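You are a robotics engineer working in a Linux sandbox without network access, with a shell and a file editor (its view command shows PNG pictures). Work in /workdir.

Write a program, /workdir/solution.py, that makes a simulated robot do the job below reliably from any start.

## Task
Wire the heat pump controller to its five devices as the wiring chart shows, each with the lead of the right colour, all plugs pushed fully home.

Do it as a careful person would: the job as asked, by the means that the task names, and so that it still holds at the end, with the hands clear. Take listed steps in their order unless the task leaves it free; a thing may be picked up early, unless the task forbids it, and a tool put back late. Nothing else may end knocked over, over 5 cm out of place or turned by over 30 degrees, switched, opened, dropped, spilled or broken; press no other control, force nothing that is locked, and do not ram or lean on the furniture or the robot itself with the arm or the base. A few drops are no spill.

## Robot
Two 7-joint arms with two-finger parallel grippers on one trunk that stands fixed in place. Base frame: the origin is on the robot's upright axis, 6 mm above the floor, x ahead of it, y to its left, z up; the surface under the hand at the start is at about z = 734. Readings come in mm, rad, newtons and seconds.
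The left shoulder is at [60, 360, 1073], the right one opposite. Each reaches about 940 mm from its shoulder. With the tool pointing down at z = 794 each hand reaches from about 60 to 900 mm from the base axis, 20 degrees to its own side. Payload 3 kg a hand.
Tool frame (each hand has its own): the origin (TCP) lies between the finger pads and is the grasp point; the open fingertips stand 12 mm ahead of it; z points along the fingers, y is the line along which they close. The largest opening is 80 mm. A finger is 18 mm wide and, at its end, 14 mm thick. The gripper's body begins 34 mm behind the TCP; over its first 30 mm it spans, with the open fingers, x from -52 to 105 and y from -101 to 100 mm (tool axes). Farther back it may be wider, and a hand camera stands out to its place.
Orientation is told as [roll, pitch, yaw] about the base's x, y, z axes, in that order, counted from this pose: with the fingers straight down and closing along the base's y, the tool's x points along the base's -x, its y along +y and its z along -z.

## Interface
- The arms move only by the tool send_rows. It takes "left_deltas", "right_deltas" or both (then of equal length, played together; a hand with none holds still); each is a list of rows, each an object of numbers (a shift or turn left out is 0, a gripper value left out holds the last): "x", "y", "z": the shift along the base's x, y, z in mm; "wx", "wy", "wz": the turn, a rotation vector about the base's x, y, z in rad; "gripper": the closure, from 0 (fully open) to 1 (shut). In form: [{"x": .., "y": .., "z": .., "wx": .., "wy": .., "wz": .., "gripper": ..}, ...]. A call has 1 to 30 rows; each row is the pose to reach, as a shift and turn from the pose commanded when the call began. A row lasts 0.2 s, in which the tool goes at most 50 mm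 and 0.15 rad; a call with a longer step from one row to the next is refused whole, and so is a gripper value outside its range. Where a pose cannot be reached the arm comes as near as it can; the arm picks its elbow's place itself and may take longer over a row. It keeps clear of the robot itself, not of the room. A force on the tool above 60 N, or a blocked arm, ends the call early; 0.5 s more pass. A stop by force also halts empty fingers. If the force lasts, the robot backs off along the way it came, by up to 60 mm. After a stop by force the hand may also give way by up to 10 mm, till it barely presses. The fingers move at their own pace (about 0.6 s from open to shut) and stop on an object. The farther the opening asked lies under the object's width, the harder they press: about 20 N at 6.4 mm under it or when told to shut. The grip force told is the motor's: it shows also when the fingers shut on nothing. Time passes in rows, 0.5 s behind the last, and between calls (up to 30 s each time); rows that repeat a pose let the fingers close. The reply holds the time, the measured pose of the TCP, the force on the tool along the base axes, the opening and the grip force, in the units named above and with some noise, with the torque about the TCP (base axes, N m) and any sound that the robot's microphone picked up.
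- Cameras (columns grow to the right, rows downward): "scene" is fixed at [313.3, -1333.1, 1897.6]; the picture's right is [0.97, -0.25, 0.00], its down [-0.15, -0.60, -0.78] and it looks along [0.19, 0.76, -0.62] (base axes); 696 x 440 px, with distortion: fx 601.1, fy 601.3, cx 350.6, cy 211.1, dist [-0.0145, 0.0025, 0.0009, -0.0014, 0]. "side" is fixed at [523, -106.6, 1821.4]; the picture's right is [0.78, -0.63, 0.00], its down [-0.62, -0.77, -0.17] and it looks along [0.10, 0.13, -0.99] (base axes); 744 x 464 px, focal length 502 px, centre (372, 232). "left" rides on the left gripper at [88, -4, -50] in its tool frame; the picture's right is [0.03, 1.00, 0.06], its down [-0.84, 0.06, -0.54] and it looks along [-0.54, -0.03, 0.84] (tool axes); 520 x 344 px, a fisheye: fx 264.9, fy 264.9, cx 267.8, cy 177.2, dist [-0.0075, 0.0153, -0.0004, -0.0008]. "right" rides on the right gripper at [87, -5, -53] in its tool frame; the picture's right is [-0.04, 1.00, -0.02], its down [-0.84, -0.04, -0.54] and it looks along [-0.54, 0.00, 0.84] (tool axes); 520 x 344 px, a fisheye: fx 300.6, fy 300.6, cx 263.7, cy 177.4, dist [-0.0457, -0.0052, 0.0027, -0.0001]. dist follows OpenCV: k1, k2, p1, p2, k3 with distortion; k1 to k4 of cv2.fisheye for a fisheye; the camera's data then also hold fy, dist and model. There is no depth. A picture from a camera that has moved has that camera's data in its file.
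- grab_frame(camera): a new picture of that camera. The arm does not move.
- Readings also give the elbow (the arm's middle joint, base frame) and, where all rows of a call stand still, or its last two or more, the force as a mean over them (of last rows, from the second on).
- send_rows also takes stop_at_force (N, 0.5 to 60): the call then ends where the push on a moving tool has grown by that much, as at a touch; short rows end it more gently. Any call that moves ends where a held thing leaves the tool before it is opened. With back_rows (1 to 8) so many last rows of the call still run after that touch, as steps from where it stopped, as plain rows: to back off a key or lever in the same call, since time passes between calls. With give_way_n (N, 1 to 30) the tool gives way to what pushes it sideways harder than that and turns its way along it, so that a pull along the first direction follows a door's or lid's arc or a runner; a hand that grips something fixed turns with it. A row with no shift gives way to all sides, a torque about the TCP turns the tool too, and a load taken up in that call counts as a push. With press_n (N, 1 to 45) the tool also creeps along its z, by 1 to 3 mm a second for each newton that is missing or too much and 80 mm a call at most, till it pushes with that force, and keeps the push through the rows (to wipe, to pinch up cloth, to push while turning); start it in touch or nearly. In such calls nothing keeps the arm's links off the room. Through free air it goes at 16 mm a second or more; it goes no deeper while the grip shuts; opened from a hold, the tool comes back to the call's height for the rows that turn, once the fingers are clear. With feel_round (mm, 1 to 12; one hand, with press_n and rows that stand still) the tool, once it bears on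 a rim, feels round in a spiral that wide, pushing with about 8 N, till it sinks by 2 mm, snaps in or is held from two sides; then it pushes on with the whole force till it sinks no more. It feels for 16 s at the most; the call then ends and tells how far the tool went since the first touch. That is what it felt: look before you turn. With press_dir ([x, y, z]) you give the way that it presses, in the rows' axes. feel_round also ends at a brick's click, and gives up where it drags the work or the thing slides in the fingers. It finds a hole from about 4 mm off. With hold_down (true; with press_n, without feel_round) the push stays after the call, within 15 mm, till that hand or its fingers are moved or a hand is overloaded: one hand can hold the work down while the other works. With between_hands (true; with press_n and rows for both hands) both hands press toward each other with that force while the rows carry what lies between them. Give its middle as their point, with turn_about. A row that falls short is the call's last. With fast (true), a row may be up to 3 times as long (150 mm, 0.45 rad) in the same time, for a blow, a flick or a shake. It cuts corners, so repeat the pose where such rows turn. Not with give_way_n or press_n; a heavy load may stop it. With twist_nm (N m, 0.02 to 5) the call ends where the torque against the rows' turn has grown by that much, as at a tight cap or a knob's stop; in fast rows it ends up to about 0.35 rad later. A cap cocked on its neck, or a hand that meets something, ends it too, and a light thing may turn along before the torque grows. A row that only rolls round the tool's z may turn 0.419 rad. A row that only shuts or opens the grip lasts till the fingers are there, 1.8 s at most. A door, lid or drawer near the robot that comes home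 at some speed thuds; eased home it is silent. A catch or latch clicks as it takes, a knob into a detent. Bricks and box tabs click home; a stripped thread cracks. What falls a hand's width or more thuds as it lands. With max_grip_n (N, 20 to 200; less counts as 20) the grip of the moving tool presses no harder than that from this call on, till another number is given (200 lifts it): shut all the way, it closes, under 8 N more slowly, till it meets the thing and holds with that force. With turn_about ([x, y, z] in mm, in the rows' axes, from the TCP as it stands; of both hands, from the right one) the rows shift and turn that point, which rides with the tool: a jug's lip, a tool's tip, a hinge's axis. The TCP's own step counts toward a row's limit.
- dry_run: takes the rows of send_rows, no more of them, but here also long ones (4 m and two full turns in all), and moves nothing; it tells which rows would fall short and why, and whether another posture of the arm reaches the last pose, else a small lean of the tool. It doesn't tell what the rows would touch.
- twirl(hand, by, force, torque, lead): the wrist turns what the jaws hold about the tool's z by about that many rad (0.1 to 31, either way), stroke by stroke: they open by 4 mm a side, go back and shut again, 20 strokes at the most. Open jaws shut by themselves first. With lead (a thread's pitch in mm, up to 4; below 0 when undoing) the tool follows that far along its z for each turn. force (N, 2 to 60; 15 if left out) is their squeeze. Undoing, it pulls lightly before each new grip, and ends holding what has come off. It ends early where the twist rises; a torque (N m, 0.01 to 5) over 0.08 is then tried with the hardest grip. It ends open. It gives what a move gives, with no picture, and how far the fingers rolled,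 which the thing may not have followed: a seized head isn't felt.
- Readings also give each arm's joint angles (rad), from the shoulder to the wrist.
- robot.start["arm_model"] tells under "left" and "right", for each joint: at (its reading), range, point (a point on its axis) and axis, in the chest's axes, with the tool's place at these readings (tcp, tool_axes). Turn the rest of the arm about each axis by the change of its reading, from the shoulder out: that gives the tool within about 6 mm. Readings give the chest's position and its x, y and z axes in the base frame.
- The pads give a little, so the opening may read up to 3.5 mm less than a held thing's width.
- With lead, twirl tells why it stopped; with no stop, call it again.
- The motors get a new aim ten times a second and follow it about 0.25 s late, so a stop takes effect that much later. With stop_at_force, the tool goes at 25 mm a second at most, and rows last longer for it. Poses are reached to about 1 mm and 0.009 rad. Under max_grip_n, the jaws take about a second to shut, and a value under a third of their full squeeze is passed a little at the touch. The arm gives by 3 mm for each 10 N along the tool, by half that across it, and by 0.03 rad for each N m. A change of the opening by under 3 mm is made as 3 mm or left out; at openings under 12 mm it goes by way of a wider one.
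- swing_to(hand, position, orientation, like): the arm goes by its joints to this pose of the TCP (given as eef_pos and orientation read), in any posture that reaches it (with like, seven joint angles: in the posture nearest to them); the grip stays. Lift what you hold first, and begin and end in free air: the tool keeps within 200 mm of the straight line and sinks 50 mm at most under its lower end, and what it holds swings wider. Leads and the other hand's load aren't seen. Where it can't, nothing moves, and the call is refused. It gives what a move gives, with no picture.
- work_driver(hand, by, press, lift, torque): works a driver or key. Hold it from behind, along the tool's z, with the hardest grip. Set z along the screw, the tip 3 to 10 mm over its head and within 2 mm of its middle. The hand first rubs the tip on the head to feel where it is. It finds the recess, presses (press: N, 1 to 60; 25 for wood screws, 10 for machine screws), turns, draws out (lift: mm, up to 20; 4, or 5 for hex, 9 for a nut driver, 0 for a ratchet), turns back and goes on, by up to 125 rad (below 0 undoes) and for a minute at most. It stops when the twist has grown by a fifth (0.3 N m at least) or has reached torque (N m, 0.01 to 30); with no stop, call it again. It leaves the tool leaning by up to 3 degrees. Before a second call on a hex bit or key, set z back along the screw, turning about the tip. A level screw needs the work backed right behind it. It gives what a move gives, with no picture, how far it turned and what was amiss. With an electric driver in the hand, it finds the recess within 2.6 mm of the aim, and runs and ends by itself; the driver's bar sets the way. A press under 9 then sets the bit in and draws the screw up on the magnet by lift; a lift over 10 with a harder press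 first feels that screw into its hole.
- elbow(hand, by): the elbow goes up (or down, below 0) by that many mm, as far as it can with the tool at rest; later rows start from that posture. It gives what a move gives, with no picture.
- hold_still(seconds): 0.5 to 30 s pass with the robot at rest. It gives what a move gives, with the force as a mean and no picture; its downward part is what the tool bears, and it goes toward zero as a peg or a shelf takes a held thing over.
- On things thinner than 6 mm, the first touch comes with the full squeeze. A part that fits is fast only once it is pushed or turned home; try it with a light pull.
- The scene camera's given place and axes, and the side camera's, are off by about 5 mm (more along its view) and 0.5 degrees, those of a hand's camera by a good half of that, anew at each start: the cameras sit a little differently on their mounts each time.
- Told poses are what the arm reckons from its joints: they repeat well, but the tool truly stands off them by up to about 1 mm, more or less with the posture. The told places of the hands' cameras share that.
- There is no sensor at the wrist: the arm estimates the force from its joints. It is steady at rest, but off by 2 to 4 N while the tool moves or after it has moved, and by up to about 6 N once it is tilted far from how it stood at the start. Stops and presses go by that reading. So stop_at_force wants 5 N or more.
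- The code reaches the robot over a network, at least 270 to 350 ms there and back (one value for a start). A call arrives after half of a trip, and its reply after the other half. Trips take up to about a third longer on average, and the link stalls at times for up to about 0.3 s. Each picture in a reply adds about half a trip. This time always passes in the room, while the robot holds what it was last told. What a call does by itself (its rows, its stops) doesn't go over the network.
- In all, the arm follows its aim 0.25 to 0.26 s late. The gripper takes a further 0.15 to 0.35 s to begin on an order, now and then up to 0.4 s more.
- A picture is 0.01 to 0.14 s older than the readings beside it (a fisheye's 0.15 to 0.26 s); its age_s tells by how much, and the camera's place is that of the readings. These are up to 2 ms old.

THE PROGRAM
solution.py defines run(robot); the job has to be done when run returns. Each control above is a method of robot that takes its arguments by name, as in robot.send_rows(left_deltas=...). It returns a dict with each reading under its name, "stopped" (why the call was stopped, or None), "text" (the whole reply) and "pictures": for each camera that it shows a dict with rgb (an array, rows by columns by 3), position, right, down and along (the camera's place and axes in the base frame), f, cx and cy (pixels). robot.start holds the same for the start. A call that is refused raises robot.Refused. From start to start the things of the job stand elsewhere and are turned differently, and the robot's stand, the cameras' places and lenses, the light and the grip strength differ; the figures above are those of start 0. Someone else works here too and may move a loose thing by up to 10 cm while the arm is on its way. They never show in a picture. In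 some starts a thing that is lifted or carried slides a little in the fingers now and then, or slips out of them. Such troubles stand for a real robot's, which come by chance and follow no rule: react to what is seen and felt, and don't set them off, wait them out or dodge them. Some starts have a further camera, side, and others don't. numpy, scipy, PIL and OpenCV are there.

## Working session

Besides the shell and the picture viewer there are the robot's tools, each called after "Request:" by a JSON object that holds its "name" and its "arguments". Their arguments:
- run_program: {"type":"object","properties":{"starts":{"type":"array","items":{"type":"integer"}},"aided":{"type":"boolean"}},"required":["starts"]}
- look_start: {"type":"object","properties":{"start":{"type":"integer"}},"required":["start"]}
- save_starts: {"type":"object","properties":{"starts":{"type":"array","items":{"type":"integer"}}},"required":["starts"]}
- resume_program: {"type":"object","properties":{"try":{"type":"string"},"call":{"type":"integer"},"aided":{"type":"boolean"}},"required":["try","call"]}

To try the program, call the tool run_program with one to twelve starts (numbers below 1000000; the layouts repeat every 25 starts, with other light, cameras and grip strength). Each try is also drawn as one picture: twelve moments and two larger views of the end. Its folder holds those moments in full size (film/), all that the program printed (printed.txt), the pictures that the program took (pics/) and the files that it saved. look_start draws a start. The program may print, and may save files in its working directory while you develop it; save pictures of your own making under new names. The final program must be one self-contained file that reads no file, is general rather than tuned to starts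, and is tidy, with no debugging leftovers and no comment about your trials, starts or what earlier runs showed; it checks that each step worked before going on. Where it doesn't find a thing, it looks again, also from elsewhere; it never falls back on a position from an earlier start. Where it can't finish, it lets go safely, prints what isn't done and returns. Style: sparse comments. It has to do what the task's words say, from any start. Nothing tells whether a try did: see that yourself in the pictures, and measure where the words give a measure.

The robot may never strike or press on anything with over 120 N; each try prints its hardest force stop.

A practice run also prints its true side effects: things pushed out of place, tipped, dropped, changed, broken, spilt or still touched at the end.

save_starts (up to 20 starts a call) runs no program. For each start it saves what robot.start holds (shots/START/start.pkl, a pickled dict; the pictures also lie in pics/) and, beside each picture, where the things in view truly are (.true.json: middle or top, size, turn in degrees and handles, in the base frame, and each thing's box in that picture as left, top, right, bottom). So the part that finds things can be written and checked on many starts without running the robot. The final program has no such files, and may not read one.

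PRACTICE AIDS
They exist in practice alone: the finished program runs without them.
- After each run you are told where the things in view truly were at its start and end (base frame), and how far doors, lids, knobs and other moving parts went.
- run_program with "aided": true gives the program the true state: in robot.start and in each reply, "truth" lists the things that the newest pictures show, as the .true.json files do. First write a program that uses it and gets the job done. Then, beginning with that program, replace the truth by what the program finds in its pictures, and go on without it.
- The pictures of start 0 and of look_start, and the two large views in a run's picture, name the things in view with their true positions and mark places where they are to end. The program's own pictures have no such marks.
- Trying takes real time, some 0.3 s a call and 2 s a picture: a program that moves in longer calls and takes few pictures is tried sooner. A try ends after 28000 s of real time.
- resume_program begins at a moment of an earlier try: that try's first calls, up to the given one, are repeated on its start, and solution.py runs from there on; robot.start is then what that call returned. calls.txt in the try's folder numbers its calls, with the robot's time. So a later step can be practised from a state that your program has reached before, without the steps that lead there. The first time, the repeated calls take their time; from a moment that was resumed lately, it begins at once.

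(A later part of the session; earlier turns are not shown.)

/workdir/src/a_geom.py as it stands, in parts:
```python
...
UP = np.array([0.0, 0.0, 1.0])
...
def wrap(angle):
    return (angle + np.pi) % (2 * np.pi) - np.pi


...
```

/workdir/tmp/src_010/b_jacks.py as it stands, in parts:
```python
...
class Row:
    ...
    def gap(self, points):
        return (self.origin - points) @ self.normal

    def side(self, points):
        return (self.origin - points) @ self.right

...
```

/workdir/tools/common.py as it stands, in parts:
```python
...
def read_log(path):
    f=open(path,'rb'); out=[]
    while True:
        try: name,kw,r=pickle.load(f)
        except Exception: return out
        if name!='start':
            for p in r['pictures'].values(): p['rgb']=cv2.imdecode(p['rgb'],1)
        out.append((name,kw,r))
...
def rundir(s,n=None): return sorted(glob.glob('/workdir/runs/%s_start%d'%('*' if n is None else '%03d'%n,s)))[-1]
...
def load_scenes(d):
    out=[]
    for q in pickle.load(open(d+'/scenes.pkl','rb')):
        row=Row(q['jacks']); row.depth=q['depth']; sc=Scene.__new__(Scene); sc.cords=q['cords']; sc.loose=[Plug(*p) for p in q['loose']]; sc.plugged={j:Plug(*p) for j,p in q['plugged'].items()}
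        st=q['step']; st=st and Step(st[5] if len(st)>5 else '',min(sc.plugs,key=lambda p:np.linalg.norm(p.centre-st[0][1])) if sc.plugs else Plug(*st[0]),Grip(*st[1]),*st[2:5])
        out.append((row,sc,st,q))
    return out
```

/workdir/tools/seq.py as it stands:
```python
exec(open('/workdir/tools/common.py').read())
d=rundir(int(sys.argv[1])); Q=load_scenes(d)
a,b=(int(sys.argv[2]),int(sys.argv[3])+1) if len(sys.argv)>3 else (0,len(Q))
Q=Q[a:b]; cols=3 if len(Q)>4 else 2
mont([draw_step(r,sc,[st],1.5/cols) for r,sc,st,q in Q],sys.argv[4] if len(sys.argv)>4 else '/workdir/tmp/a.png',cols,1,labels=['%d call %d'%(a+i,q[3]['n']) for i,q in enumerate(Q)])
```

Request:
{"name": "run_program", "arguments": {"starts": [0,8,11,13,23,31], "aided": true}}

```text
start 0: the program ran to its end; ended at 1442 s after 814 calls; force stops 0; side effects: none; picture: runs/012_start0/film.png
truly, at the start (base frame, mm): green lead middle [528.0, 237.0, 736.0]; green plug middle [580.0, 109.0, 741.0], turned -139.0 degrees; green plug middle [598.0, 129.0, 741.0], turned -162.0 degrees; red lead middle [662.0, 197.0, 737.0]; red plug middle [711.0, 66.0, 741.0], turned -142.0 degrees; red plug middle [746.0, 97.0, 741.0], turned -142.0 degrees; yellow lead middle [643.0, -7.0, 737.0]; yellow plug middle [578.0, -124.0, 741.0], turned 153.0 degrees; yellow plug middle [625.0, -144.0, 741.0], turned 157.0 degrees; blue lead middle [715.0, -286.0, 738.0]; blue plug middle [778.0, -158.0, 741.0], turned -18.0 degrees; blue plug middle [795.0, -191.0, 741.0], turned -30.0 degrees; white lead middle [681.0, -367.0, 737.0]; white plug middle [599.0, -260.0, 741.0], turned 14.0 degrees; white plug middle [701.0, -220.0, 742.0], turned 3.0 degrees; spray can middle [926.0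, 324.0, 834.0], turned 134.0 degrees
truly, at the end (base frame, mm): green lead middle [684.0, -122.0, 758.0]; green plug middle [804.0, -274.0, 777.0], turned -86.0 degrees; green plug middle [770.0, 46.0, 777.0], turned -82.0 degrees; red lead middle [703.0, 63.0, 764.0]; red plug middle [764.0, 93.0, 777.0], turned -82.0 degrees; red plug middle [753.0, 202.0, 777.0], turned -81.0 degrees; yellow lead middle [714.0, -176.0, 765.0]; yellow plug middle [813.0, -363.0, 777.0], turned -88.0 degrees; yellow plug middle [780.0, -49.0, 778.0], turned -85.0 degrees; blue lead middle [720.0, 171.0, 771.0]; blue plug middle [741.0, 312.0, 777.0], turned -36.0 degrees; blue plug middle [775.0, -1.0, 777.0], turned -86.0 degrees; white lead middle [678.0, -99.0, 755.0]; white plug middle [785.0, -96.0, 778.0], turned -86.0 degrees; white plug middle [795.0, -190.0, 777.0], turned -84.0 degrees

start 8: the program ran to its end; ended at 1385 s after 787 calls; force stops 0; side effects: hp yellow lead b is still touched; picture: runs/012_start8/film.png
truly, at the start (base frame, mm): green lead middle [664.0, 385.0, 746.0]; green plug middle [599.0, 275.0, 750.0], turned 160.0 degrees; green plug middle [609.0, 258.0, 750.0], turned 144.0 degrees; red lead middle [782.0, 160.0, 777.0]; red plug middle [705.0, 64.0, 750.0], turned 144.0 degrees; red plug middle [740.0, 38.0, 750.0], turned 144.0 degrees; yellow lead middle [671.0, 149.0, 746.0]; yellow plug middle [626.0, 20.0, 750.0], turned 156.0 degrees; yellow plug middle [647.0, 20.0, 750.0], turned 164.0 degrees; blue lead middle [720.0, -215.0, 747.0]; blue plug middle [691.0, -109.0, 750.0], turned -31.0 degrees; blue plug middle [739.0, -63.0, 750.0], turned 4.0 degrees; white lead middle [657.0, -227.0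, 746.0]; white plug middle [608.0, -89.0, 750.0], turned 7.0 degrees; white plug middle [632.0, -114.0, 750.0], turned 32.0 degrees
truly, at the end (base frame, mm): green lead middle [680.0, -114.0, 767.0]; green plug middle [777.0, -273.0, 785.0], turned -92.0 degrees; green plug middle [784.0, 49.0, 786.0], turned -91.0 degrees; red lead middle [668.0, 153.0, 765.0]; red plug middle [784.0, 96.0, 784.0], turned -94.0 degrees; red plug middle [787.0, 206.0, 786.0], turned -89.0 degrees; yellow lead middle [664.0, 21.0, 822.0]; yellow plug middle [782.0, -45.0, 786.0], turned -93.0 degrees; yellow plug middle [633.0, -17.0, 967.0], turned 129.0 degrees; blue lead middle [696.0, 155.0, 774.0]; blue plug middle [783.0, 2.0, 786.0], turned -91.0 degrees; blue plug middle [789.0, 317.0, 786.0], turned -91.0 degrees; white lead middle [726.0, 3.0, 770.0]; white plug middle [760.0, 145.0, 750.0], turned -40.0 degrees; white plug middle [763.0, -78.0, 756.0], turned -61.0 degrees
CRASH

start 11: the program ran to its end; ended at 873 s after 465 calls; force stops 0; side effects: hp white lead a on the floor; hp white lead b on the floor; picture: runs/012_start11/film.png
truly, at the start (base frame, mm): green lead middle [714.0, 332.0, 736.0]; green plug middle [607.0, 255.0, 739.0], turned 112.0 degrees; green plug middle [618.0, 242.0, 740.0], turned 127.0 degrees; red lead middle [777.0, 209.0, 763.0]; red plug middle [663.0, 137.0, 739.0], turned 136.0 degrees; red plug middle [706.0, 118.0, 739.0], turned 129.0 degrees; yellow lead middle [546.0, 94.0, 733.0]; yellow plug middle [590.0, -44.0, 739.0], turned -154.0 degrees; yellow plug middle [634.0, 1.0, 739.0], turned -158.0 degrees; blue lead middle [790.0, -245.0, 778.0]; blue plug middle [741.0, -178.0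, 739.0], turned 23.0 degrees; blue plug middle [761.0, -94.0, 739.0], turned 12.0 degrees; white lead middle [672.0, -295.0, 736.0]; white plug middle [655.0, -177.0, 740.0], turned 8.0 degrees; white plug middle [640.0, -158.0, 739.0], turned -6.0 degrees
truly, at the end (base frame, mm): green lead middle [722.0, -99.0, 763.0]; green plug middle [773.0, 71.0, 776.0], turned -88.0 degrees; green plug middle [785.0, -253.0, 776.0], turned 92.0 degrees; red lead middle [650.0, 200.0, 753.0]; red plug middle [772.0, 120.0, 776.0], turned -88.0 degrees; red plug middle [768.0, 227.0, 776.0], turned -88.0 degrees; yellow lead middle [700.0, -187.0, 758.0]; yellow plug middle [776.0, -28.0, 776.0], turned -87.0 degrees; yellow plug middle [788.0, -343.0, 776.0], turned -89.0 degrees; blue lead middle [681.0, 177.0, 770.0]; blue plug middle [775.0, 23.0, 776.0], turned -91.0 degrees; blue plug middle [764.0, 336.0, 776.0], turned -86.0 degrees; white lead middle [424.0, 42.0, -5.0]; white plug middle [441.0, -69.0, 0.0], turned 174.0 degrees; white plug middle [502.0, -77.0, -1.0], turned -141.0 degrees

start 13: the program ran to its end; ended at 1857 s after 1010 calls; force stops 2, the hardest at 74 N; side effects: none; picture: runs/012_start13/film.png
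truly, at the start (base frame, mm): green lead middle [596.0, 414.0, 739.0]; green plug middle [585.0, 268.0, 745.0], turned -158.0 degrees; green plug middle [697.0, 309.0, 745.0], turned -167.0 degrees; red lead middle [739.0, 218.0, 741.0]; red plug middle [686.0, 92.0, 745.0], turned 166.0 degrees; red plug middle [728.0, 82.0, 745.0], turned 166.0 degrees; yellow lead middle [649.0, 58.0, 741.0]; yellow plug middle [589.0, -47.0, 745.0], turned 155.0 degrees; yellow plug middle [627.0, -88.0, 745.0], turned 147.0 degrees; blue lead middle [723.0, -217.0, 741.0]; blue plug middle [696.0, -81.0, 745.0], turned 29.0 degrees; blue plug middle [766.0, -94.0, 745.0], turned -27.0 degrees; white lead middle [641.0, -251.0, 741.0]; white plug middle [562.0, -126.0, 745.0], turned 31.0 degrees; white plug middle [649.0, -123.0, 745.0], turned 29.0 degrees
truly, at the end (base frame, mm): green lead middle [671.0, 154.0, 759.0]; green plug middle [778.0, 76.0, 783.0], turned -95.0 degrees; green plug middle [614.0, 37.0, 748.0], turned 157.0 degrees; red lead middle [657.0, 188.0, 754.0]; red plug middle [782.0, 125.0, 782.0], turned -95.0 degrees; red plug middle [790.0, 231.0, 783.0], turned -95.0 degrees; yellow lead middle [679.0, -135.0, 776.0]; yellow plug middle [769.0, -22.0, 783.0], turned -96.0 degrees; yellow plug middle [744.0, -336.0, 782.0], turned -97.0 degrees; blue lead middle [709.0, 148.0, 774.0]; blue plug middle [774.0, 27.0, 782.0], turned -96.0 degrees; blue plug middle [798.0, 340.0, 782.0], turned 90.0 degrees; white lead middle [657.0, -59.0, 765.0]; white plug middle [766.0, -71.0, 783.0], turned -97.0 degrees; white plug middle [758.0, -163.0, 782.0], turned -95.0 degrees; spray can middle [867.0, -471.0, 838.0], turned -146.0 degrees

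start 23: the program ran to its end; ended at 921 s after 490 calls; force stops 0; side effects: none; picture: runs/012_start23/film.png
truly, at the start (base frame, mm): green lead middle [523.0, 304.0, 741.0]; green plug middle [560.0, 172.0, 748.0], turned -131.0 degrees; green plug middle [630.0, 214.0, 749.0], turned -154.0 degrees; red lead middle [640.0, 161.0, 745.0]; red plug middle [684.0, 34.0, 749.0], turned -149.0 degrees; red plug middle [727.0, 53.0, 749.0], turned -147.0 degrees; yellow lead middle [669.0, 116.0, 745.0]; yellow plug middle [584.0, 9.0, 748.0], turned 153.0 degrees; yellow plug middle [623.0, -12.0, 748.0], turned 151.0 degrees; blue lead middle [700.0, -239.0, 744.0]; blue plug middle [660.0, -117.0, 748.0], turned -2.0 degrees; blue plug middle [683.0, -101.0, 748.0], turned 9.0 degrees; white lead middle [584.0, -366.0, 744.0]; white plug middle [562.0, -229.0, 748.0], turned 18.0 degrees; white plug middle [603.0, -236.0, 748.0], turned 5.0 degrees
truly, at the end (base frame, mm): green lead middle [673.0, -99.0, 773.0]; green plug middle [755.0, 66.0, 785.0], turned -88.0 degrees; green plug middle [762.0, -257.0, 784.0], turned -88.0 degrees; red lead middle [683.0, 94.0, 779.0]; red plug middle [754.0, 114.0, 785.0], turned 92.0 degrees; red plug middle [751.0, 222.0, 785.0], turned -123.0 degrees; yellow lead middle [697.0, -149.0, 776.0]; yellow plug middle [757.0, -31.0, 785.0], turned -89.0 degrees; yellow plug middle [764.0, -347.0, 784.0], turned -89.0 degrees; blue lead middle [668.0, 151.0, 769.0]; blue plug middle [756.0, 17.0, 785.0], turned -88.0 degrees; blue plug middle [749.0, 333.0, 785.0], turned -88.0 degrees; white lead middle [630.0, -121.0, 757.0]; white plug middle [758.0, -79.0, 785.0], turned -89.0 degrees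; white plug middle [760.0, -172.0, 785.0], turned -89.0 degrees

start 31: the program ran to its end; ended at 903 s after 492 calls; force stops 0; side effects: none; picture: runs/012_start31/film.png
truly, at the start (base frame, mm): green lead middle [659.0, 252.0, 746.0]; green plug middle [546.0, 187.0, 750.0], turned 129.0 degrees; green plug middle [589.0, 123.0, 750.0], turned 134.0 degrees; red lead middle [719.0, 113.0, 746.0]; red plug middle [655.0, -9.0, 750.0], turned 160.0 degrees; red plug middle [717.0, -25.0, 750.0], turned 172.0 degrees; yellow lead middle [559.0, 25.0, 746.0]; yellow plug middle [605.0, -103.0, 750.0], turned -151.0 degrees; yellow plug middle [643.0, -82.0, 750.0], turned -151.0 degrees; blue lead middle [704.0, -296.0, 746.0]; blue plug middle [743.0, -163.0, 750.0], turned -30.0 degrees; blue plug middle [761.0, -183.0, 750.0], turned -36.0 degrees; white lead middle [690.0, -344.0, 747.0]; white plug middle [567.0, -305.0, 750.0], turned 37.0 degrees; white plug middle [623.0, -202.0, 750.0], turned 47.0 degrees; spray can middle [951.0, 253.0, 843.0], turned 67.0 degrees
truly, at the end (base frame, mm): green lead middle [687.0, -203.0, 782.0]; green plug middle [759.0, -32.0, 786.0], turned -88.0 degrees; green plug middle [764.0, -355.0, 786.0], turned 91.0 degrees; red lead middle [627.0, 77.0, 765.0]; red plug middle [758.0, 17.0, 786.0], turned -89.0 degrees; red plug middle [757.0, 125.0, 786.0], turned -89.0 degrees; yellow lead middle [701.0, -297.0, 778.0]; yellow plug middle [760.0, -128.0, 787.0], turned -87.0 degrees; yellow plug middle [766.0, -445.0, 786.0], turned 90.0 degrees; blue lead middle [685.0, 82.0, 780.0]; blue plug middle [760.0, -79.0, 786.0], turned 90.0 degrees; blue plug middle [755.0, 235.0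, 786.0], turned -89.0 degrees; white lead middle [638.0, -227.0, 781.0]; white plug middle [761.0, -176.0, 785.0], turned 173.0 degrees; white plug middle [762.0, -270.0, 786.0], turned -90.0 degrees
```

```bash
cd /workdir; tools/brief.sh 12 0 8; tail -12 runs/012_start8/out.txt | cut -c1-200
```

```text
== runs/012_start0
0 @38 0+10 y(221,-97,7,-124) R plug 9 c1.6/1.8 o39 w13.3 -4.3:5 -1.7:11 1.7:14* 2.9:20* 5.4:19*
1 @64 1+9 y(20,-365,43,0) R push 9 c0.1/0.1 o20 w6.4 -2.7:-1* -2.4:12* -1.0:22* 0.6:26* 1.2:33* 1.3:41*
2 @85 1+9 w(217,-243,7,97) R plug 6 c0.4/0.4 o24 w13.1 -4.9:6 -1.7:8 0.8:16* 3.0:19* 5.3:19*
3 @111 2+8 w(19,-96,44,0) R push 6 c0.1/0.1 o20 w6.4 -2.0:-0* -2.1:14* -0.4:22* 0.8:30* 1.0:34* 1.0:37*
4 @132 2+8 r(74,78,7,-58) L plug 2 c0.5/0.9 o28 w13.3 -4.4:3 -1.6:7 1.8:9* 2.1:19* 5.9:18*
5 @157 3+7 r(20,96,44,0) L push 2 c0.1/0.1 o20 w6.2 -2.6:-0* -2.5:12* -1.1:19* 1.4:24* 1.7:29* 1.8:35*
6 @178 3+7 r(43,79,8,-7) L lay_ L206 c0.0/3.0 o15 w3.0
7 @196 3+7 r(44,82,7,-30) L lay_ L158 c-0.0/2.4 o15 w3.0
8 @214 3+7 g(203,133,9,-50) L plug 3 c5.2/5.2 o39 w13.3 -5.9:7 -4.5:13 -1.7:16 0.2:21 0.9:27 1.6:28 -4.8:4 -2.1:9 -0.5:16 2.3:19 3.4:28 3.8:39 -3.6:-0 -2.0:8 0.8:13 2.6:19 3.0:28 4.1:37 4.3:38 <FAILED>
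9 @262 3+7 b(20,-189,8,50) R lay_ L98 c-0.0/2.3 o15 w3.2
10 @280 3+7 b(121,-71,7,69) R plug 4 c0.6/0.6 o24 w13.1 -4.7:5 -1.4:8 1.5:14* 3.1:20* 5.5:21*
11 @315 4+6 b(20,0,44,0) R push 4 c1.4/1.4 o20 w6.0 -3.4:-0* -3.4:14* -1.3:20* 0.8:29* 1.0:36*
12 @335 4+6 y(24,-152,8,50) R lay_ L146 c-0.1/2.9 o15 w3.0
13 @353 4+6 b(-0,-144,16,-19) R lay_ L134 c0.1/3.2 o15 w3.0
14 @380 4+5 w(22,-238,8,2) R lay_ L38 c-0.1/1.7 o15 w3.0
15 @407 4+5 w(112,-304,7,-43) R plug 7 c0.3/0.3 o24 w13.1 -4.7:6 -1.5:10 1.3:14* 3.3:20* 5.4:18*
16 @441 5+4 w(19,-190,44,0) R push 7 c0.1/0.1 o20 w6.4 -2.4:-0* -2.1:14* -0.5:21* 0.8:32* 0.9:35*
17 @470 5+4 b(21,0,44,0) R haul L308 c0.3/0.3 o15 w3.0
18 @489 5+5 y(144,-183,7,58) R plug 5 c2.7/2.7 o39 w13.1 -5.3:7 -1.9:9 0.7:14* 3.7:18* 5.8:20*
19 @514 6+4 y(20,-48,44,0) R push 5 c0.2/0.2 o20 w6.4 -2.3:-0* -2.3:14* -0.9:20* 1.0:29* 1.1:34*
20 @534 6+4 g(114,169,7,21) L plug 3 c0.3/0.4 o24 w13.3 -5.0:6 -2.7:10 1.0:10* 2.2:19* 4.6:18* 8.5:19*
21 @560 7+3 g(20,48,44,0) L push 3 c0.2/0.2 o20 w6.2 -2.9:0* -2.8:14* -2.1:21* 0.6:23* 1.0:32* 1.1:36*
22 @581 7+3 b(20,36,6,43) R lay_ L170 c1.5/4.6 o15 w3.2
23 @600 7+3 b(136,72,14,-43) L lay_ L38 c0.0/2.0 o15 w3.0
24 @618 7+3 b(93,140,12,80) L lay_ L86 c0.1/2.0 o15 w3.0
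25 @636 7+3 b(148,197,7,136) L plug 0 c1.4/1.8 o24 w13.3 -5.2:5 -2.3:9 0.9:12* 2.8:20* 5.5:19*
26 @663 8+2 b(20,315,43,0) L push 0 c0.0/0.0 o20 w6.2 -2.8:-0* -2.8:13* -0.8:17* 1.2:22* 1.9:33* 1.9:36*
27 @684 8+2 g(64,-83,7,26) R lay_ L98 c-0.0/2.0 o15 w3.0
28 @702 8+2 g(91,-37,7,-8) R plug 8 c0.9/0.9 o24 w13.6 -4.2:5 -1.0:10 2.0:11* 4.4:16* 7.2:19*
29 @728 9+1 g(20,-275,43,0) R push 8 c0.1/0.1 o20 w6.2 -2.4:-1* -2.4:11* 0.2:20* 1.1:30* 1.4:37*
30 @748 9+1 r(109,-148,8,-149) R lay_ L-38 c4.0/6.7 o22 w3.0
31 @766 9+1 r(240,-124,8,-113) L plug 1 c0.7/0.7 o28 w13.3 -4.7:3 -2.6:9 1.5:10* 3.3:16* 6.1:19*
32 @792 10+0 r(20,205,44,0) L push 1 c2.7/2.7 o20 w6.0 -2.8:-2* -2.7:11* -1.0:19* 0.6:25* 1.1:32* 1.0:38*
33 @813 10+0
== runs/012_start8
0 @38 0+10 g(203,273,8,-108) L lay_ L-38 c-0.0/1.9 o15 w1.6
1 @56 0+10 r(91,65,7,-123) L lay_ L-38 c0.8/4.2 o32 w2.2
2 @74 0+10 r(188,128,6,-122) L plug 2 c0.5/1.5 o24 w12.7 -5.5:8 -4.0:15 -2.1:22 -0.8:26 -0.7:29 -5.4:7 -4.4:16 -1.8:23 1.9:22* 2.5:37* 2.6:40*
3 @109 1+9 r(59,33,7,-29) L plug 1 c0.6/0.6 o28 w12.7 -6.5:8 -4.7:18 -3.0:22 -1.8:25 -1.7:32 -5.2:5 -4.1:18 -4.0:30 0.2:23 3.4:30* 3.4:37* 3.6:43*
4 @144 2+8 w(187,-99,7,98) R lay_ L-62 c0.1/2.2 o15 w1.6
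5 @162 2+8 b(104,-116,7,65) R plug 4 c0.8/0.8 o28 w12.7 -6.1:7 -4.5:15 -2.1:18 1.0:21* 1.0:28*
6 @187 3+7 g(183,281,7,-108) L plug 3 c0.4/0.4 o24 w12.7 -6.1:9 -5.6:22 -3.7:23 -3.0:28 -5.4:7 -4.4:16 -2.7:23 0.3:27 3.0:30* 3.1:42*
7 @221 4+6 g(105,238,12,58) L lay_ L38 c0.0/2.8 o15 w1.6
8 @240 4+6 g(66,-177,6,-35) R plug 8 c0.4/0.4 o28 w12.7 -5.8:8 -4.2:15 -2.8:22 -2.7:29 -5.0:3 -3.3:12 -2.1:19 0.3:25 3.5:27* 3.6:39*
9 @273 5+5 b(47,-59,6,18) L plug 0 c0.9/0.9 o28 w12.7 -5.8:10 -4.2:19 -2.9:22 -2.6:27 <missed> <stopped> -2.5:1 -2.5:14 -0.6:22 3.1:21* 3.2:34* 3.7:38*
10 @309 6+4 y(170,19,7,-111) R lay_ L-62 c1.7/3.6 o15 w2.5
11 @336 6+4 y(115,-103,11,-84) R plug 5 c0.9/1.7 o24 w12.7 -5.9:9 -4.3:19 -3.1:21 -3.1:29 -5.4:6 -3.5:15 -1.6:21 0.1:28 2.2:33* 2.2:42*
12 @370 7+3 y(148,-16,7,-146) L lay_ L146 c3.5/5.9 o15 w0.0 <FAILED>
13 @386 7+3 r(21,95,43,0) L push 2 c0.1/0.1 o20 w4.0 -3.6:-1* -3.6:12* -3.4:25* -3.4:32* -3.3:38* <FAILED>
14 @406 7+3 r(21,95,43,0) L push 2 c1.6/1.6 o20 w4.0 -3.6:1* -3.5:14* -3.6:27* -3.5:33* -3.5:40* <FAILED>
15 @426 7+3 r(21,95,43,0) L push 2 c3.1/3.1 o20 w4.0 -3.4:-1* -3.3:9* -3.2:22* -3.1:35* <FAILED>
16 @445 7+3 r(21,95,43,0) L push 2 c4.6/4.6 o20 w4.0 -3.2:-1* -3.1:9* -3.2:24* -3.0:31* -3.1:38* <FAILED>
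17 @465 7+3 r(21,95,43,0) L push 2 c6.1/6.1 o20 w4.0 -3.7:0* -3.7:14* -3.6:26* -3.0:33* -3.0:40* <FAILED>
18 @485 7+3 r(21,95,43,0) L push 2 c7.6/7.6 o20 w3.7 -3.7:-2* -3.7:12* -3.5:23* -3.5:34* <FAILED>
19 @504 7+3 r(21,95,43,0) L push 2 c9.1/9.1 o20 w4.0 -3.5:-2* -3.4:9* -3.2:24* -3.2:35* <FAILED>
20 @523 7+3 r(21,95,43,0) L push 2 c10.6/10.6 o20 w4.0 -3.6:-1* -3.5:10* -3.5:22* -3.4:35* <FAILED>
21 @542 7+3 r(21,95,43,0) L push 2 c12.1/12.1 o20 w4.0 -3.6:-1* -3.6:9* -3.5:22* -3.5:35* <FAILED>
22 @561 7+3 r(21,95,43,0) L push 2 c13.6/13.6 o20 w3.7 -4.0:-1* -4.0:13* -3.8:24* -3.9:35* <FAILED>
23 @580 7+3 r(21,95,43,0) L push 2 c17.9/17.9 o20 w4.0 -3.6:1* -3.6:11* -3.5:26* -3.4:32* -3.4:39* <FAILED>
24 @600 7+3 r(21,95,43,0) L push 2 c16.6/16.6 o20 w4.0 -3.2:-1* -3.1:9* -3.1:21* -2.9:36* <FAILED>
25 @619 7+3 r(21,95,43,0) L push 2 c18.1/18.1 o20 w4.0 -3.2:1* -3.2:12* -3.1:26* -3.4:34* -3.4:37* <FAILED>
26 @639 7+3 r(21,95,43,0) L push 2 c19.6/19.6 o20 w4.0 -3.2:-2* -3.1:8* -3.1:20* -3.0:34* <FAILED>
27 @658 7+3 r(21,95,43,0) L push 2 c21.1/21.1 o20 w4.0 -3.5:-1* -3.5:9* -3.3:22* -3.1:35* <FAILED>
28 @677 7+3 r(21,95,43,0) L push 2 c22.6/22.6 o20 w3.7 -3.8:0* -3.8:14* -3.6:26* -3.4:33* -3.4:40* <FAILED>
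29 @697 7+3 r(21,95,43,0) L push 2 c24.1/24.1 o20 w4.0 -3.7:-3* -3.6:11* -3.5:22* -3.3:33* -3.3:40* <FAILED>
30 @717 7+3 r(21,95,43,0) L push 2 c25.6/25.6 o20 w4.0 -3.5:-1* -3.5:14* -3.3:24* -3.2:35* <FAILED>
31 @736 7+3 r(21,95,43,0) L push 2 c27.1/27.1 o20 w4.0 -2.9:-1* -2.9:9* -2.8:22* -2.8:34* <FAILED>
32 @755 7+3 w(120,-8,12,-4) R plug 6 c4.7/4.7 o24 w12.4 -3.8:1 0.6:0 3.5:2 6.4:6
33 @779 7+3 y(160,-17,8,-161) R plug 9 c1.1/1.5 o28 w12.7 <out of reach>
    ~~~~~~~~~^^^^^^^^^^^^^^^^^^^
  File "solution.py", line 731, in send
    self.reply = self.robot.send_rows(**arguments)
                 ~~~~~~~~~~~~~~~~~~~~^^^^^^^^^^^^^
  File "solution.py", line 1328, in call
    r=getattr(s._r,name)(**kw); s.n+=1
           ~~~~~~~~~~~~^^
Refused: row 1 steps farther than a row can; nothing moved
```

```bash
cd /workdir && sed -i "s|print('\\\\n'.join(out))|out=[re.sub(r'( -?[0-9.]+:-?[0-9]+[*]?)+( -?[0-9.]+:-?[0-9]+[*]?)',lambda m:' n%d'%m[0].count(':')+m[2],o) for o in out]\nprint('\\\\n'.join(out))|" tools/brief.sh && tools/brief.sh 12 11 13 23 31
```

```text
== runs/012_start11
0 @38 0+10 y(204,-54,7,-66) R plug 5 c0.5/0.6 o24 w13.3 n5 0.2:28*
1 @64 1+9 r(120,122,8,-137) L plug 2 c0.5/1.0 o24 w13.3 n5 0.8:29*
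2 @90 2+8 r(87,80,8,-7) L lay_ L86 c0.1/2.1 o15 w2.5
3 @108 2+8 r(102,69,9,17) L lay_ L170 c0.1/2.9 o15 w2.5
4 @126 2+8 r(60,78,10,-9) L lay_ L110 c0.1/2.1 o15 w2.5
5 @144 2+8 r(102,46,8,-32) L plug 1 c0.4/0.4 o24 w13.3 n5 0.9:34*
6 @169 3+7 y(98,-1,7,24) R plug 9 c0.4/0.4 o24 w13.3 n5 0.8:29*
7 @195 4+6 b(57,-196,7,105) R lay_ L-50 c2.8/4.7 o53 w2.5
8 @214 4+6 b(116,-27,8,99) R plug 4 c1.5/1.8 o28 w13.7 n5 1.9:30*
9 @240 5+5 b(20,-132,8,-24) R lay_ L50 c0.2/2.0 o22 w2.9
10 @258 5+5 b(129,-84,7,-60) L plug 0 c0.6/0.6 o28 w13.7 n4 -0.0:29*
11 @283 6+4 w(141,-199,8,97) R lay_ L-206 c0.0/4.2 o22 w2.5 <thud>
12 @311 6+2 g(171,241,8,-160) L lay_ L98 c4.6/7.2 o53 w2.9
13 @340 6+2 g(148,300,11,-128) L lay_ L230 c-0.1/4.1 o15 w2.5
14 @368 6+2 g(179,168,9,2) L plug 3 c0.6/0.6 o24 w13.7 <thud> <FAILED>
15 @394 6+2 g(196,278,8,44) L plug 3 c1.0/2.1 o33 w13.7 n5 0.7:33*
16 @429 7+1 g(152,153,7,109) R plug 8 c4.6/4.6 o33 w13.3 n5 3.6:28*
17 @464 8+0
== runs/012_start13
0 @38 0+10 g(226,229,7,-64) L plug 3 c0.3/0.3 o24 w13.4 n5 1.0:34*
1 @64 1+9 w(211,-174,7,125) R plug 6 c0.5/0.5 o24 w13.4 n3 -6.7:30 <missed> <stopped> n6 1.9:42*
2 @99 2+8 r(108,62,8,-100) L lay_ L-122 c0.2/2.7 o22 w2.6
3 @117 2+8 r(99,148,8,-78) L plug 1 c1.7/1.9 o39 w13.4 n5 -0.5:29*
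4 @142 3+7 r(140,156,8,-51) L plug 2 c0.4/0.4 o24 w13.4 n5 0.8:33*
5 @167 4+6 y(194,-94,7,-113) L plug 5 c0.7/1.7 o24 w13.3 n5 0.8:31*
6 @193 5+5 b(82,-118,7,122) R lay_ L98 c1.8/4.5 o53 w1.8
7 @211 5+5 b(171,-187,7,135) R plug 4 c0.8/0.8 o24 w13.4 n6 1.3:30*
8 @238 6+4 w(92,-156,6,-10) R plug 7 c0.3/0.3 o24 w13.4 n6 0.7:32*
9 @264 7+3 y(104,-131,7,-107) L lay_ L122 c0.3/2.4 o22 w2.2
10 @282 7+3 y(120,-197,12,-94) R lay_ L62 c0.1/1.8 o15 w2.2
11 @300 7+3 y(122,-234,9,-97) R plug 9 c0.7/0.7 o28 w13.6 n5 1.1:32*
12 @326 8+2 g(93,263,6,43) L lay_ L38 c-0.0/2.5 o15 w2.2
13 @345 8+2 b(25,-118,7,31) R lay_ L98 c0.2/2.7 o15 w2.2
14 @363 8+2 b(92,-147,8,-39) L plug 0 c1.5/1.5 o28 w13.4 n4 -4.6:29 <missed> n4 -2.7:39 <FAILED>
15 @400 8+2 b(118,307,8,36) L plug 0 c0.2/0.2 o24 w13.4 n4 -4.4:29 <missed> <stopped> n6 -3.2:42 <missed> n5 -2.5:40 <FAILED>
16 @448 8+2 b(120,308,8,33) L plug 0 c1.0/1.0 o28 w13.4 n4 -4.0:30 <missed> <stopped> n5 -2.5:40 <missed> n5 -3.8:40 <FAILED>
17 @495 8+2 b(120,320,7,38) L plug 0 c0.6/0.6 o24 w13.4 n3 -4.5:28 <missed> <stopped> n6 -1.3:40*
18 @529 9+1 g(120,-42,8,-74) R plug 8 c4.8/4.8 o33 <stopped> w3.2 <FAILED>
19 @545 9+1 b(23,0,45,0) L push 4 c0.2/0.2 o20 w5.1 n4 -4.8:36* <FAILED>
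20 @564 9+1 b(23,0,45,0) L push 4 c1.7/1.7 o20 w5.1 n5 -3.9:38* <FAILED>
21 @584 9+1 b(23,0,45,0) L push 4 c6.0/6.0 o20 w5.1 n5 -4.3:38* <FAILED>
22 @604 9+1 b(23,0,45,0) L push 4 c7.3/7.3 o20 w5.0 n4 -4.5:34* <FAILED>
23 @623 9+1 b(23,0,45,0) L push 4 c8.9/8.9 o20 w5.0 n5 -4.4:39* <FAILED>
24 @643 9+1 b(23,0,45,0) L push 4 c10.3/10.3 o20 w4.8 n4 -4.6:35* <FAILED>
25 @662 9+1 b(22,0,45,0) L push 4 c9.2/9.2 o20 w5.4 n4 -3.6:34* <FAILED>
26 @681 9+1 b(21,0,45,0) L push 4 c10.7/10.7 o20 w5.4 n4 -3.2:36* <FAILED>
27 @700 9+1 b(21,0,45,0) L push 4 c12.2/12.2 o20 w5.4 n4 -3.2:35* <FAILED>
28 @719 9+1 b(22,0,45,0) L push 4 c13.7/13.7 o20 w5.1 n4 -3.6:36* <FAILED>
29 @738 9+1 b(21,0,45,0) L push 4 c15.2/15.2 o20 w5.3 n5 -3.3:36* <FAILED>
30 @758 9+1 b(22,0,45,0) L push 4 c16.7/16.7 o20 w5.3 n5 -3.2:39* <FAILED>
31 @778 9+1 b(21,0,45,0) L push 4 c18.2/18.2 o20 w5.4 n4 -2.9:34* <FAILED>
32 @797 9+1 b(21,0,45,0) L push 4 c19.7/19.7 o20 w5.1 n5 -3.3:39* <FAILED>
33 @817 9+1 b(21,0,45,0) L push 4 c21.2/21.2 o20 w5.6 n4 -3.1:35* <FAILED>
34 @836 9+1 b(21,0,45,0) L push 4 c22.7/22.7 o20 w5.6 n5 -2.9:36* <FAILED>
35 @856 9+1 b(21,0,45,0) L push 4 c24.2/24.2 o20 w5.4 n4 -3.3:36* <FAILED>
36 @875 9+1 b(21,0,45,0) L push 4 c25.7/25.7 o20 w5.8 n4 -2.9:35* <FAILED>
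37 @894 9+1 b(21,0,45,0) L push 4 c27.2/27.2 o20 w5.6 n4 -3.6:37* <FAILED>
38 @913 9+1 g(116,-48,8,-70) R plug 8 c5.3/5.3 o39 w13.1 <thud> <FAILED>
39 @930 9+1 g(124,-48,10,-75) R lay_ L-50 c2.3/4.4 o32 <out of reach> <FAILED>
40 @942 9+1 b(20,0,45,0) L push 4 c28.7/28.7 o20 w6.1 n5 -1.9:36*
41 @962 9+1 g(124,-49,10,-75) L lay_ L182 c0.1/4.3 o15 w2.2
42 @980 9+1 g(173,2,10,-109) R plug 8 c1.1/1.5 o28 <out of reach> <FAILED>
43 @994 9+1 g(173,2,11,-108) R plug 8 c2.8/2.8 o47 <out of reach> <FAILED>
44 @1006 9+1 g(174,2,10,-109) R lay_ L-38 c0.2/2.2 o15 <out of reach> <FAILED>
== runs/012_start23
0 @38 0+10 w(214,-246,7,107) R plug 6 c0.4/0.4 o24 w13.5 n5 1.8:28*
1 @64 1+9 g(211,162,7,-42) L plug 3 c0.3/0.3 o24 w13.5 n5 1.9:28*
2 @89 2+8 r(88,23,7,-62) L lay_ L62 c0.4/2.8 o22 w2.9
3 @108 2+8 r(30,45,7,-45) L lay_ L74 c0.2/2.7 o22 w2.9
4 @136 2+5 b(114,-137,6,87) R plug 4 c2.0/2.0 o39 w13.5 n6 3.6:30*
5 @162 3+7 y(194,39,7,-100) L lay_ L-50 c1.4/3.4 o15 w2.9
6 @180 3+7 r(94,349,7,62) L plug 1 c0.5/0.5 o28 w13.5 n12 7.3:26*
7 @215 4+6 r(20,205,44,0) L push 1 c0.2/0.2 o20 w6.5 n6 0.8:39*
8 @236 4+6 r(148,109,6,173) L plug 2 c0.9/1.1 o24 w13.3 n5 1.9:28*
9 @263 5+5 w(147,-227,7,-76) R plug 7 c0.4/0.4 o24 w13.5 n5 1.0:29*
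10 @289 6+4 b(59,-90,6,-21) R lay_ L170 c0.5/3.1 o15 w2.9
11 @307 6+4 b(154,-135,7,-75) L plug 0 c0.5/0.5 o24 w13.5 n5 1.1:27*
12 @333 7+3 y(109,-32,15,-126) L plug 5 c1.6/2.6 o28 w13.5 <thud> <FAILED>
13 @350 7+3 y(95,-31,14,-104) L plug 5 c2.6/3.8 o39 w13.5 n7 6.9:25*
14 @378 8+2 y(20,-48,44,0) R push 5 c0.2/0.2 o20 w6.2 n6 0.8:35*
15 @399 8+2 g(143,174,7,55) L lay_ L38 c0.1/2.2 o15 w3.1
16 @417 8+2 g(121,-80,9,-56) R lay_ L38 c0.1/2.0 o15 w2.9
17 @435 8+2 g(119,-239,10,-80) R plug 8 c0.9/0.9 o24 w13.5 n6 2.8:29*
18 @462 9+1 y(168,13,6,-181) R plug 9 c1.0/1.0 o33 w13.5 n5 1.8:30*
19 @489 10+0
== runs/012_start31
0 @38 0+10 w(209,-226,7,126) R plug 6 c0.4/0.7 o24 w13.0 n4 1.2:27*
1 @63 1+9 g(220,273,7,-141) L plug 3 c0.7/0.7 o24 w13.0 n5 1.6:29*
2 @89 2+8 r(118,78,7,-107) L plug 2 c0.8/1.6 o28 w13.0 n5 1.4:29*
3 @115 3+7 r(47,40,7,-36) L lay_ L158 c0.7/3.7 o15 w2.6
4 @134 3+7 r(104,231,7,45) L plug 1 c0.4/0.4 o24 w13.0 n5 1.0:30*
5 @159 4+6 b(35,-88,7,59) R lay_ L98 c0.1/2.8 o22 w2.3
6 @177 4+6 b(144,-42,16,111) R plug 4 c1.0/1.0 o28 w13.9 n5 0.7:29*
7 @203 5+5 b(53,-113,13,-4) R lay_ L98 c0.0/2.8 o15 w2.3
8 @221 5+5 w(43,-89,7,45) R lay_ L86 c-0.1/2.0 o15 w2.3
9 @239 5+5 w(101,-148,7,0) R plug 7 c0.2/0.2 o24 w13.0 n4 0.6:29*
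10 @263 6+4 y(172,-17,7,-60) R plug 5 c2.0/2.1 o24 w13.0 <missed> <stopped> n5 -0.1:30*
11 @291 7+3 y(69,40,7,24) R lay_ L98 c0.3/3.0 o22 w2.3 <thud>
12 @319 7+3 y(122,-355,6,-48) R plug 9 c0.2/0.2 o24 w13.0 n5 0.5:33*
13 @344 8+2 g(144,-145,7,-60) R plug 8 c1.9/1.9 o24 <stopped> <touched early> <FAILED>
14 @359 8+2 b(63,91,17,23) R lay_ L50 c0.1/1.8 o15 w2.3
15 @377 8+2 b(136,162,16,79) L plug 0 c1.6/1.6 o24 w13.3 n4 -0.2:28*
16 @402 9+1 g(152,-152,6,-59) R plug 8 c2.8/2.8 o33 w13.3 <pop> n6 2.4:30*
17 @438 9+0 w(21,-190,44,0) R haul L218 c-0.0/2.4 o15 w2.6
18 @457 9+1 w(204,-280,8,-105) R plug 6 c0.4/0.4 o24 w13.0 n10 0.9:39*
19 @491 10+0
```

```bash
cd /workdir && cat > tools/trace.py <<'E'
# trace.py RUN START hand colour a b : per call TCP, force and true plug poses in row frame
exec(open('/workdir/tools/common.py').read())
n,s=map(int,sys.argv[1:3]); d=rundir(s,n); L=read_log(d+'/log.pkl'); row=load_scenes(d)[0][0]; B=np.c_[row.normal,-row.right,UP]
args=sys.argv[3:]
F=lambda p,k=0:' '.join('%.*f'%(k,x) for x in (row.gap(np.array(p)),row.side(np.array(p)),p[2]-row.table))
while args:
    h,c,a,b=args[:4]; args=args[4:]; h={'L':'left','R':'right'}[h]; print('--',s,c)
    for k in range(int(a),int(b)+1):
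        name,kw,r=L[k]
        if name=='grab_frame': continue
        tcp=np.array(r[h+'_eef_pos']); T=sorted([t for t in r.get('truth',[]) if t['name']==c+' plug'],key=lambda t:np.linalg.norm(t['centre']-tcp))
        j=row.jacks[np.linalg.norm(row.jacks-tcp,axis=1).argmin()]; near=T and np.linalg.norm(T[0]['centre']-j)<45 and T[0]['centre'][2]>row.table+30
        P=lambda t:'y%d t%d'%(np.degrees(wrap(np.radians(t['yaw']+90)-row.yaw)),t['tilt']-90)
        if near: print(k,'rel',*((T[0]['centre']-j)@B).round(1),P(T[0]),'tcp',*((tcp-j)@B).round(1),'F',*(r[h+'_wrist_force']@B).round(0),'T',*(r[h+'_ft_torque']@B).round(1),r.get('heard',''))
        else: print(k,'tcp',F(tcp),'y%d'%np.degrees(r[h+'_orientation'][2]-row.yaw),'w',r[h+'_grip_width'],'F%.0f'%np.linalg.norm(r[h+'_wrist_force']),'|',' | '.join(F(t['centre'])+' '+P(t) for t in T),r.get('heard',''))
E
python3 tools/trace.py 12 13 L blue 372 392 L blue 555 558; python3 tools/trace.py 12 8 L red 83 99
```

```text
-- 13 blue
373 rel -31.3 -1.1 -0.3 y-87 t7 tcp -42.8 -1.3 2.7 F -1.0 -0.0 -1.0 T 0.1 -0.2 -0.0 
374 rel -22.3 -1.4 -2.3 y-86 t7 tcp -33.1 -1.4 0.7 F -10.0 -3.0 -2.0 T 0.0 -0.0 0.0 
375 rel -21.3 -1.3 -2.3 y-86 t7 tcp -32.0 -1.5 1.1 F -20.0 -3.0 -0.0 T -0.1 -0.2 -0.0 
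376 rel -20.3 -1.2 -2.3 y-86 t7 tcp -31.4 -1.4 1.1 F -26.0 -2.0 1.0 T -0.0 -0.2 -0.0 
377 rel -20.3 -1.2 -2.3 y-87 t7 tcp -31.0 -1.4 1.0 F -29.0 -2.0 2.0 T -0.0 -0.3 -0.1 
378 rel -39.5 0.2 2.7 y-87 t8 tcp -50.5 0.0 5.4 F -1.0 -1.0 -3.0 T 0.1 -0.2 -0.0 
380 rel -32.3 -1.2 -2.3 y-87 t8 tcp -43.5 -1.0 0.5 F -2.0 -1.0 -3.0 T -0.0 -0.3 0.2 
381 rel -23.3 -1.4 -2.3 y-87 t7 tcp -33.7 -1.6 0.9 F -9.0 -0.0 -4.0 T -0.2 -0.2 -0.0 
382 rel -25.3 -1.6 -2.3 y-87 t8 tcp -36.0 -2.0 1.0 F -2.0 0.0 -3.0 T -0.3 -0.2 0.0 
383 rel -21.2 -2.3 -2.3 y-88 t6 tcp -32.0 -2.6 1.3 F -9.0 13.0 -6.0 T -0.2 0.1 0.4 
384 rel -21.2 -2.3 -2.3 y-88 t6 tcp -31.8 -2.7 1.4 F -22.0 12.0 -3.0 T -0.2 0.1 0.4 
385 rel -20.2 -2.2 -2.3 y-91 t7 tcp -30.7 -2.9 1.2 F -33.0 11.0 -0.0 T -0.1 -0.0 0.4 
386 rel -20.2 -2.2 -2.3 y-96 t8 tcp -30.2 -3.0 0.6 F -39.0 13.0 1.0 T -0.2 -0.0 0.3 
387 rel -35.8 -8.5 5.7 y-71 t5 tcp -46.8 -9.2 9.3 F -0.0 -1.0 -1.0 T -0.1 -0.1 -0.0 
388 tcp 126 306 50 y0 w 13.4 F3 | 115 306 47 y-71 t4 | 15 -2 46 y0 t0 
389 tcp 125 305 20 y0 w 13.4 F3 | 114 306 17 y-71 t5 | 15 -2 46 y0 t0 
390 tcp 125 305 20 y0 w 25.4 F3 | 114 309 10 y-137 t8 | 15 -2 46 y0 t0 
391 tcp 125 306 190 y0 w 25.4 F3 | 114 309 10 y-138 t7 | 15 -2 46 y0 t0 
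392 tcp 70 230 215 y0 w 79.8 F2 | 114 309 10 y-138 t7 | 15 -2 46 y0 t0 
-- 13 blue
555 rel -16.2 -1.1 -1.3 y0 t4 tcp -114.9 -0.4 144.7 F -2.0 1.0 -1.0 T -0.3 -0.1 0.1 
556 tcp 70 230 215 y0 w 79.7 F2 | 16 313 45 y-176 t3 | 16 -1 44 y0 t4 
-- 8 red
84 rel -32.1 -0.9 1.4 y0 t0 tcp -39.4 -0.5 8.1 F -1.0 0.0 -0.0 T -0.2 -0.2 0.2 
85 rel -22.0 -1.7 0.4 y0 t0 tcp -28.5 -0.8 7.1 F -8.0 1.0 -0.0 T -0.3 -0.1 0.2 
86 rel -20.0 -1.7 0.4 y0 t0 tcp -27.0 -0.7 7.0 F -15.0 2.0 2.0 T -0.2 -0.0 0.4 
87 rel -18.0 -1.6 0.4 y0 t0 tcp -25.0 -1.0 7.2 F -22.0 4.0 4.0 T -0.2 -0.1 0.4 
88 rel -17.0 -1.6 0.4 y0 t0 tcp -23.8 -0.8 7.2 F -26.0 5.0 7.0 T -0.2 -0.2 0.4 
89 rel -17.0 -1.6 0.4 y0 t0 tcp -23.7 -0.8 7.2 F -29.0 5.0 8.0 T -0.2 -0.2 0.4 
90 rel -41.0 -1.1 1.4 y0 t0 tcp -48.3 -0.3 8.0 F 1.0 -1.0 1.0 T 0.1 0.1 0.1 
92 rel -32.1 -0.9 -0.6 y0 t0 tcp -39.2 -0.2 7.0 F -1.0 0.0 0.0 T -0.4 -0.2 0.2 
93 rel -22.1 -0.7 -0.6 y0 t0 tcp -29.0 -0.6 6.8 F -7.0 0.0 -2.0 T -0.2 0.0 0.1 
94 rel -21.0 -1.7 -0.6 y0 t0 tcp -28.0 -0.7 7.0 F -16.0 3.0 3.0 T -0.2 -0.1 0.2 
95 rel -19.0 -1.6 -0.6 y0 t0 tcp -25.4 -0.7 7.1 F -23.0 3.0 5.0 T -0.2 -0.2 0.2 
96 rel -15.0 -1.6 0.4 y0 t0 tcp -21.7 -0.5 7.2 F -22.0 3.0 4.0 T -0.2 -0.1 0.2 snap
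97 rel -14.0 -1.5 0.4 y0 t0 tcp -21.1 -0.7 7.4 F -37.0 6.0 8.0 T -0.1 -0.2 0.2 
98 rel -14.0 -1.5 0.4 y0 t0 tcp -21.0 -0.7 7.4 F -40.0 7.0 8.0 T -0.1 -0.2 0.2 
99 rel -14.0 -1.5 0.4 y0 t0 tcp -21.0 -0.7 7.4 F -0.0 -0.0 -1.0 T -0.2 -0.2 0.1 
```

```bash
cd /workdir && python3 tools/trace.py 12 0 L red 183 187 L red 201 205 | cut -c1-150; python3 tools/trace.py 12 11 L red 95 99 L red 113 117 R white 288 292| cut -c1-150; python3 tools/seq.py 11 2 16
```

```text
-- 0 red
183 tcp 240 114 13 y-34 w 3.0 F2 | 40 79 8 y-11 t0 | 15 96 42 y0 t3 
184 tcp 150 157 124 y-85 w 3.0 F1 | 15 95 44 y1 t-1 | 22 82 7 y-16 t0 
185 tcp 153 208 26 y-85 w 3.0 F1 | 15 95 44 y1 t0 | 22 69 7 y130 t0 
186 tcp 153 208 26 y-85 w 20.0 F1 | 15 95 43 y1 t0 | 26 68 7 y-36 t0 
187 tcp 152 208 190 y-85 w 20.0 F0 | 16 96 44 y-1 t0 | 40 78 7 y-31 t0 
-- 0 red
201 tcp 154 191 13 y-52 w 3.0 F2 | 40 78 7 y-31 t0 | 16 96 44 y-1 t0 
202 tcp 177 153 94 y-57 w 3.0 F1 | 50 126 11 y-32 t-13 | 16 96 43 y-1 t0 
203 tcp 198 186 26 y-57 w 3.0 F0 | 54 123 7 y-4 t0 | 16 96 43 y-1 t0 
204 tcp 198 186 26 y-57 w 20.0 F0 | 23 109 7 y-10 t0 | 16 96 43 y-1 t0 
205 tcp 198 186 190 y-57 w 20.0 F3 | 16 96 43 y-1 t0 | 23 109 7 y-10 t0 
-- 11 red
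95 tcp 154 123 13 y-63 w 2.5 F5 | 81 79 7 y-12 t0 | 15 98 44 y0 t0 
96 tcp 170 66 52 y-28 w 2.5 F2 | 86 61 14 y36 t-28 | 15 98 44 y0 t0 
97 tcp 189 75 26 y-28 w 2.5 F1 | 100 69 9 y16 t-7 | 15 98 44 y0 t0 
98 tcp 189 75 26 y-28 w 19.4 F1 | 98 68 8 y16 t-4 | 15 98 44 y0 t0 
99 tcp 189 75 191 y-28 w 19.4 F3 | 97 69 9 y19 t-3 | 15 98 44 y0 t0 
-- 11 red
113 tcp 256 43 13 y-50 w 2.5 F6 | 97 69 9 y18 t-3 | 15 98 44 y0 t0 
114 tcp 147 144 102 y-85 w 2.5 F3 | 46 97 8 y8 t0 | 15 98 44 y0 t0 
115 tcp 151 186 26 y-86 w 2.5 F4 | 48 93 10 y92 t-12 | 15 98 44 y0 t0 
116 tcp 151 186 26 y-86 w 19.4 F3 | 48 93 10 y92 t-12 | 15 98 44 y0 t0 
117 tcp 150 186 190 y-86 w 19.4 F2 | 15 98 44 y0 t0 | 56 75 10 y8 t-7 
-- 11 white
288 tcp 122 -397 13 y-32 w 2.5 F4 | 143 -207 8 y85 t-2 | 157 -175 7 y81 t0 
289 tcp 165 -138 200 y-93 w 2.5 F2 | 154 -42 19 y-15 t-50 | 263 -160 -57 y9 t-72 
290 tcp 171 -234 124 y-94 w 2.5 F0 | 155 -60 10 y-76 t-9 | 268 -224 -121 y-9 t-75 
291 tcp 175 -284 26 y-94 w 2.5 F2 | 158 -79 7 y-114 t0 | 272 -244 -166 y-67 t-78 
292 tcp 175 -284 26 y-94 w 19.4 F2 | 158 -81 8 y-111 t0 | 271 -254 -187 y-77 t-77 
```

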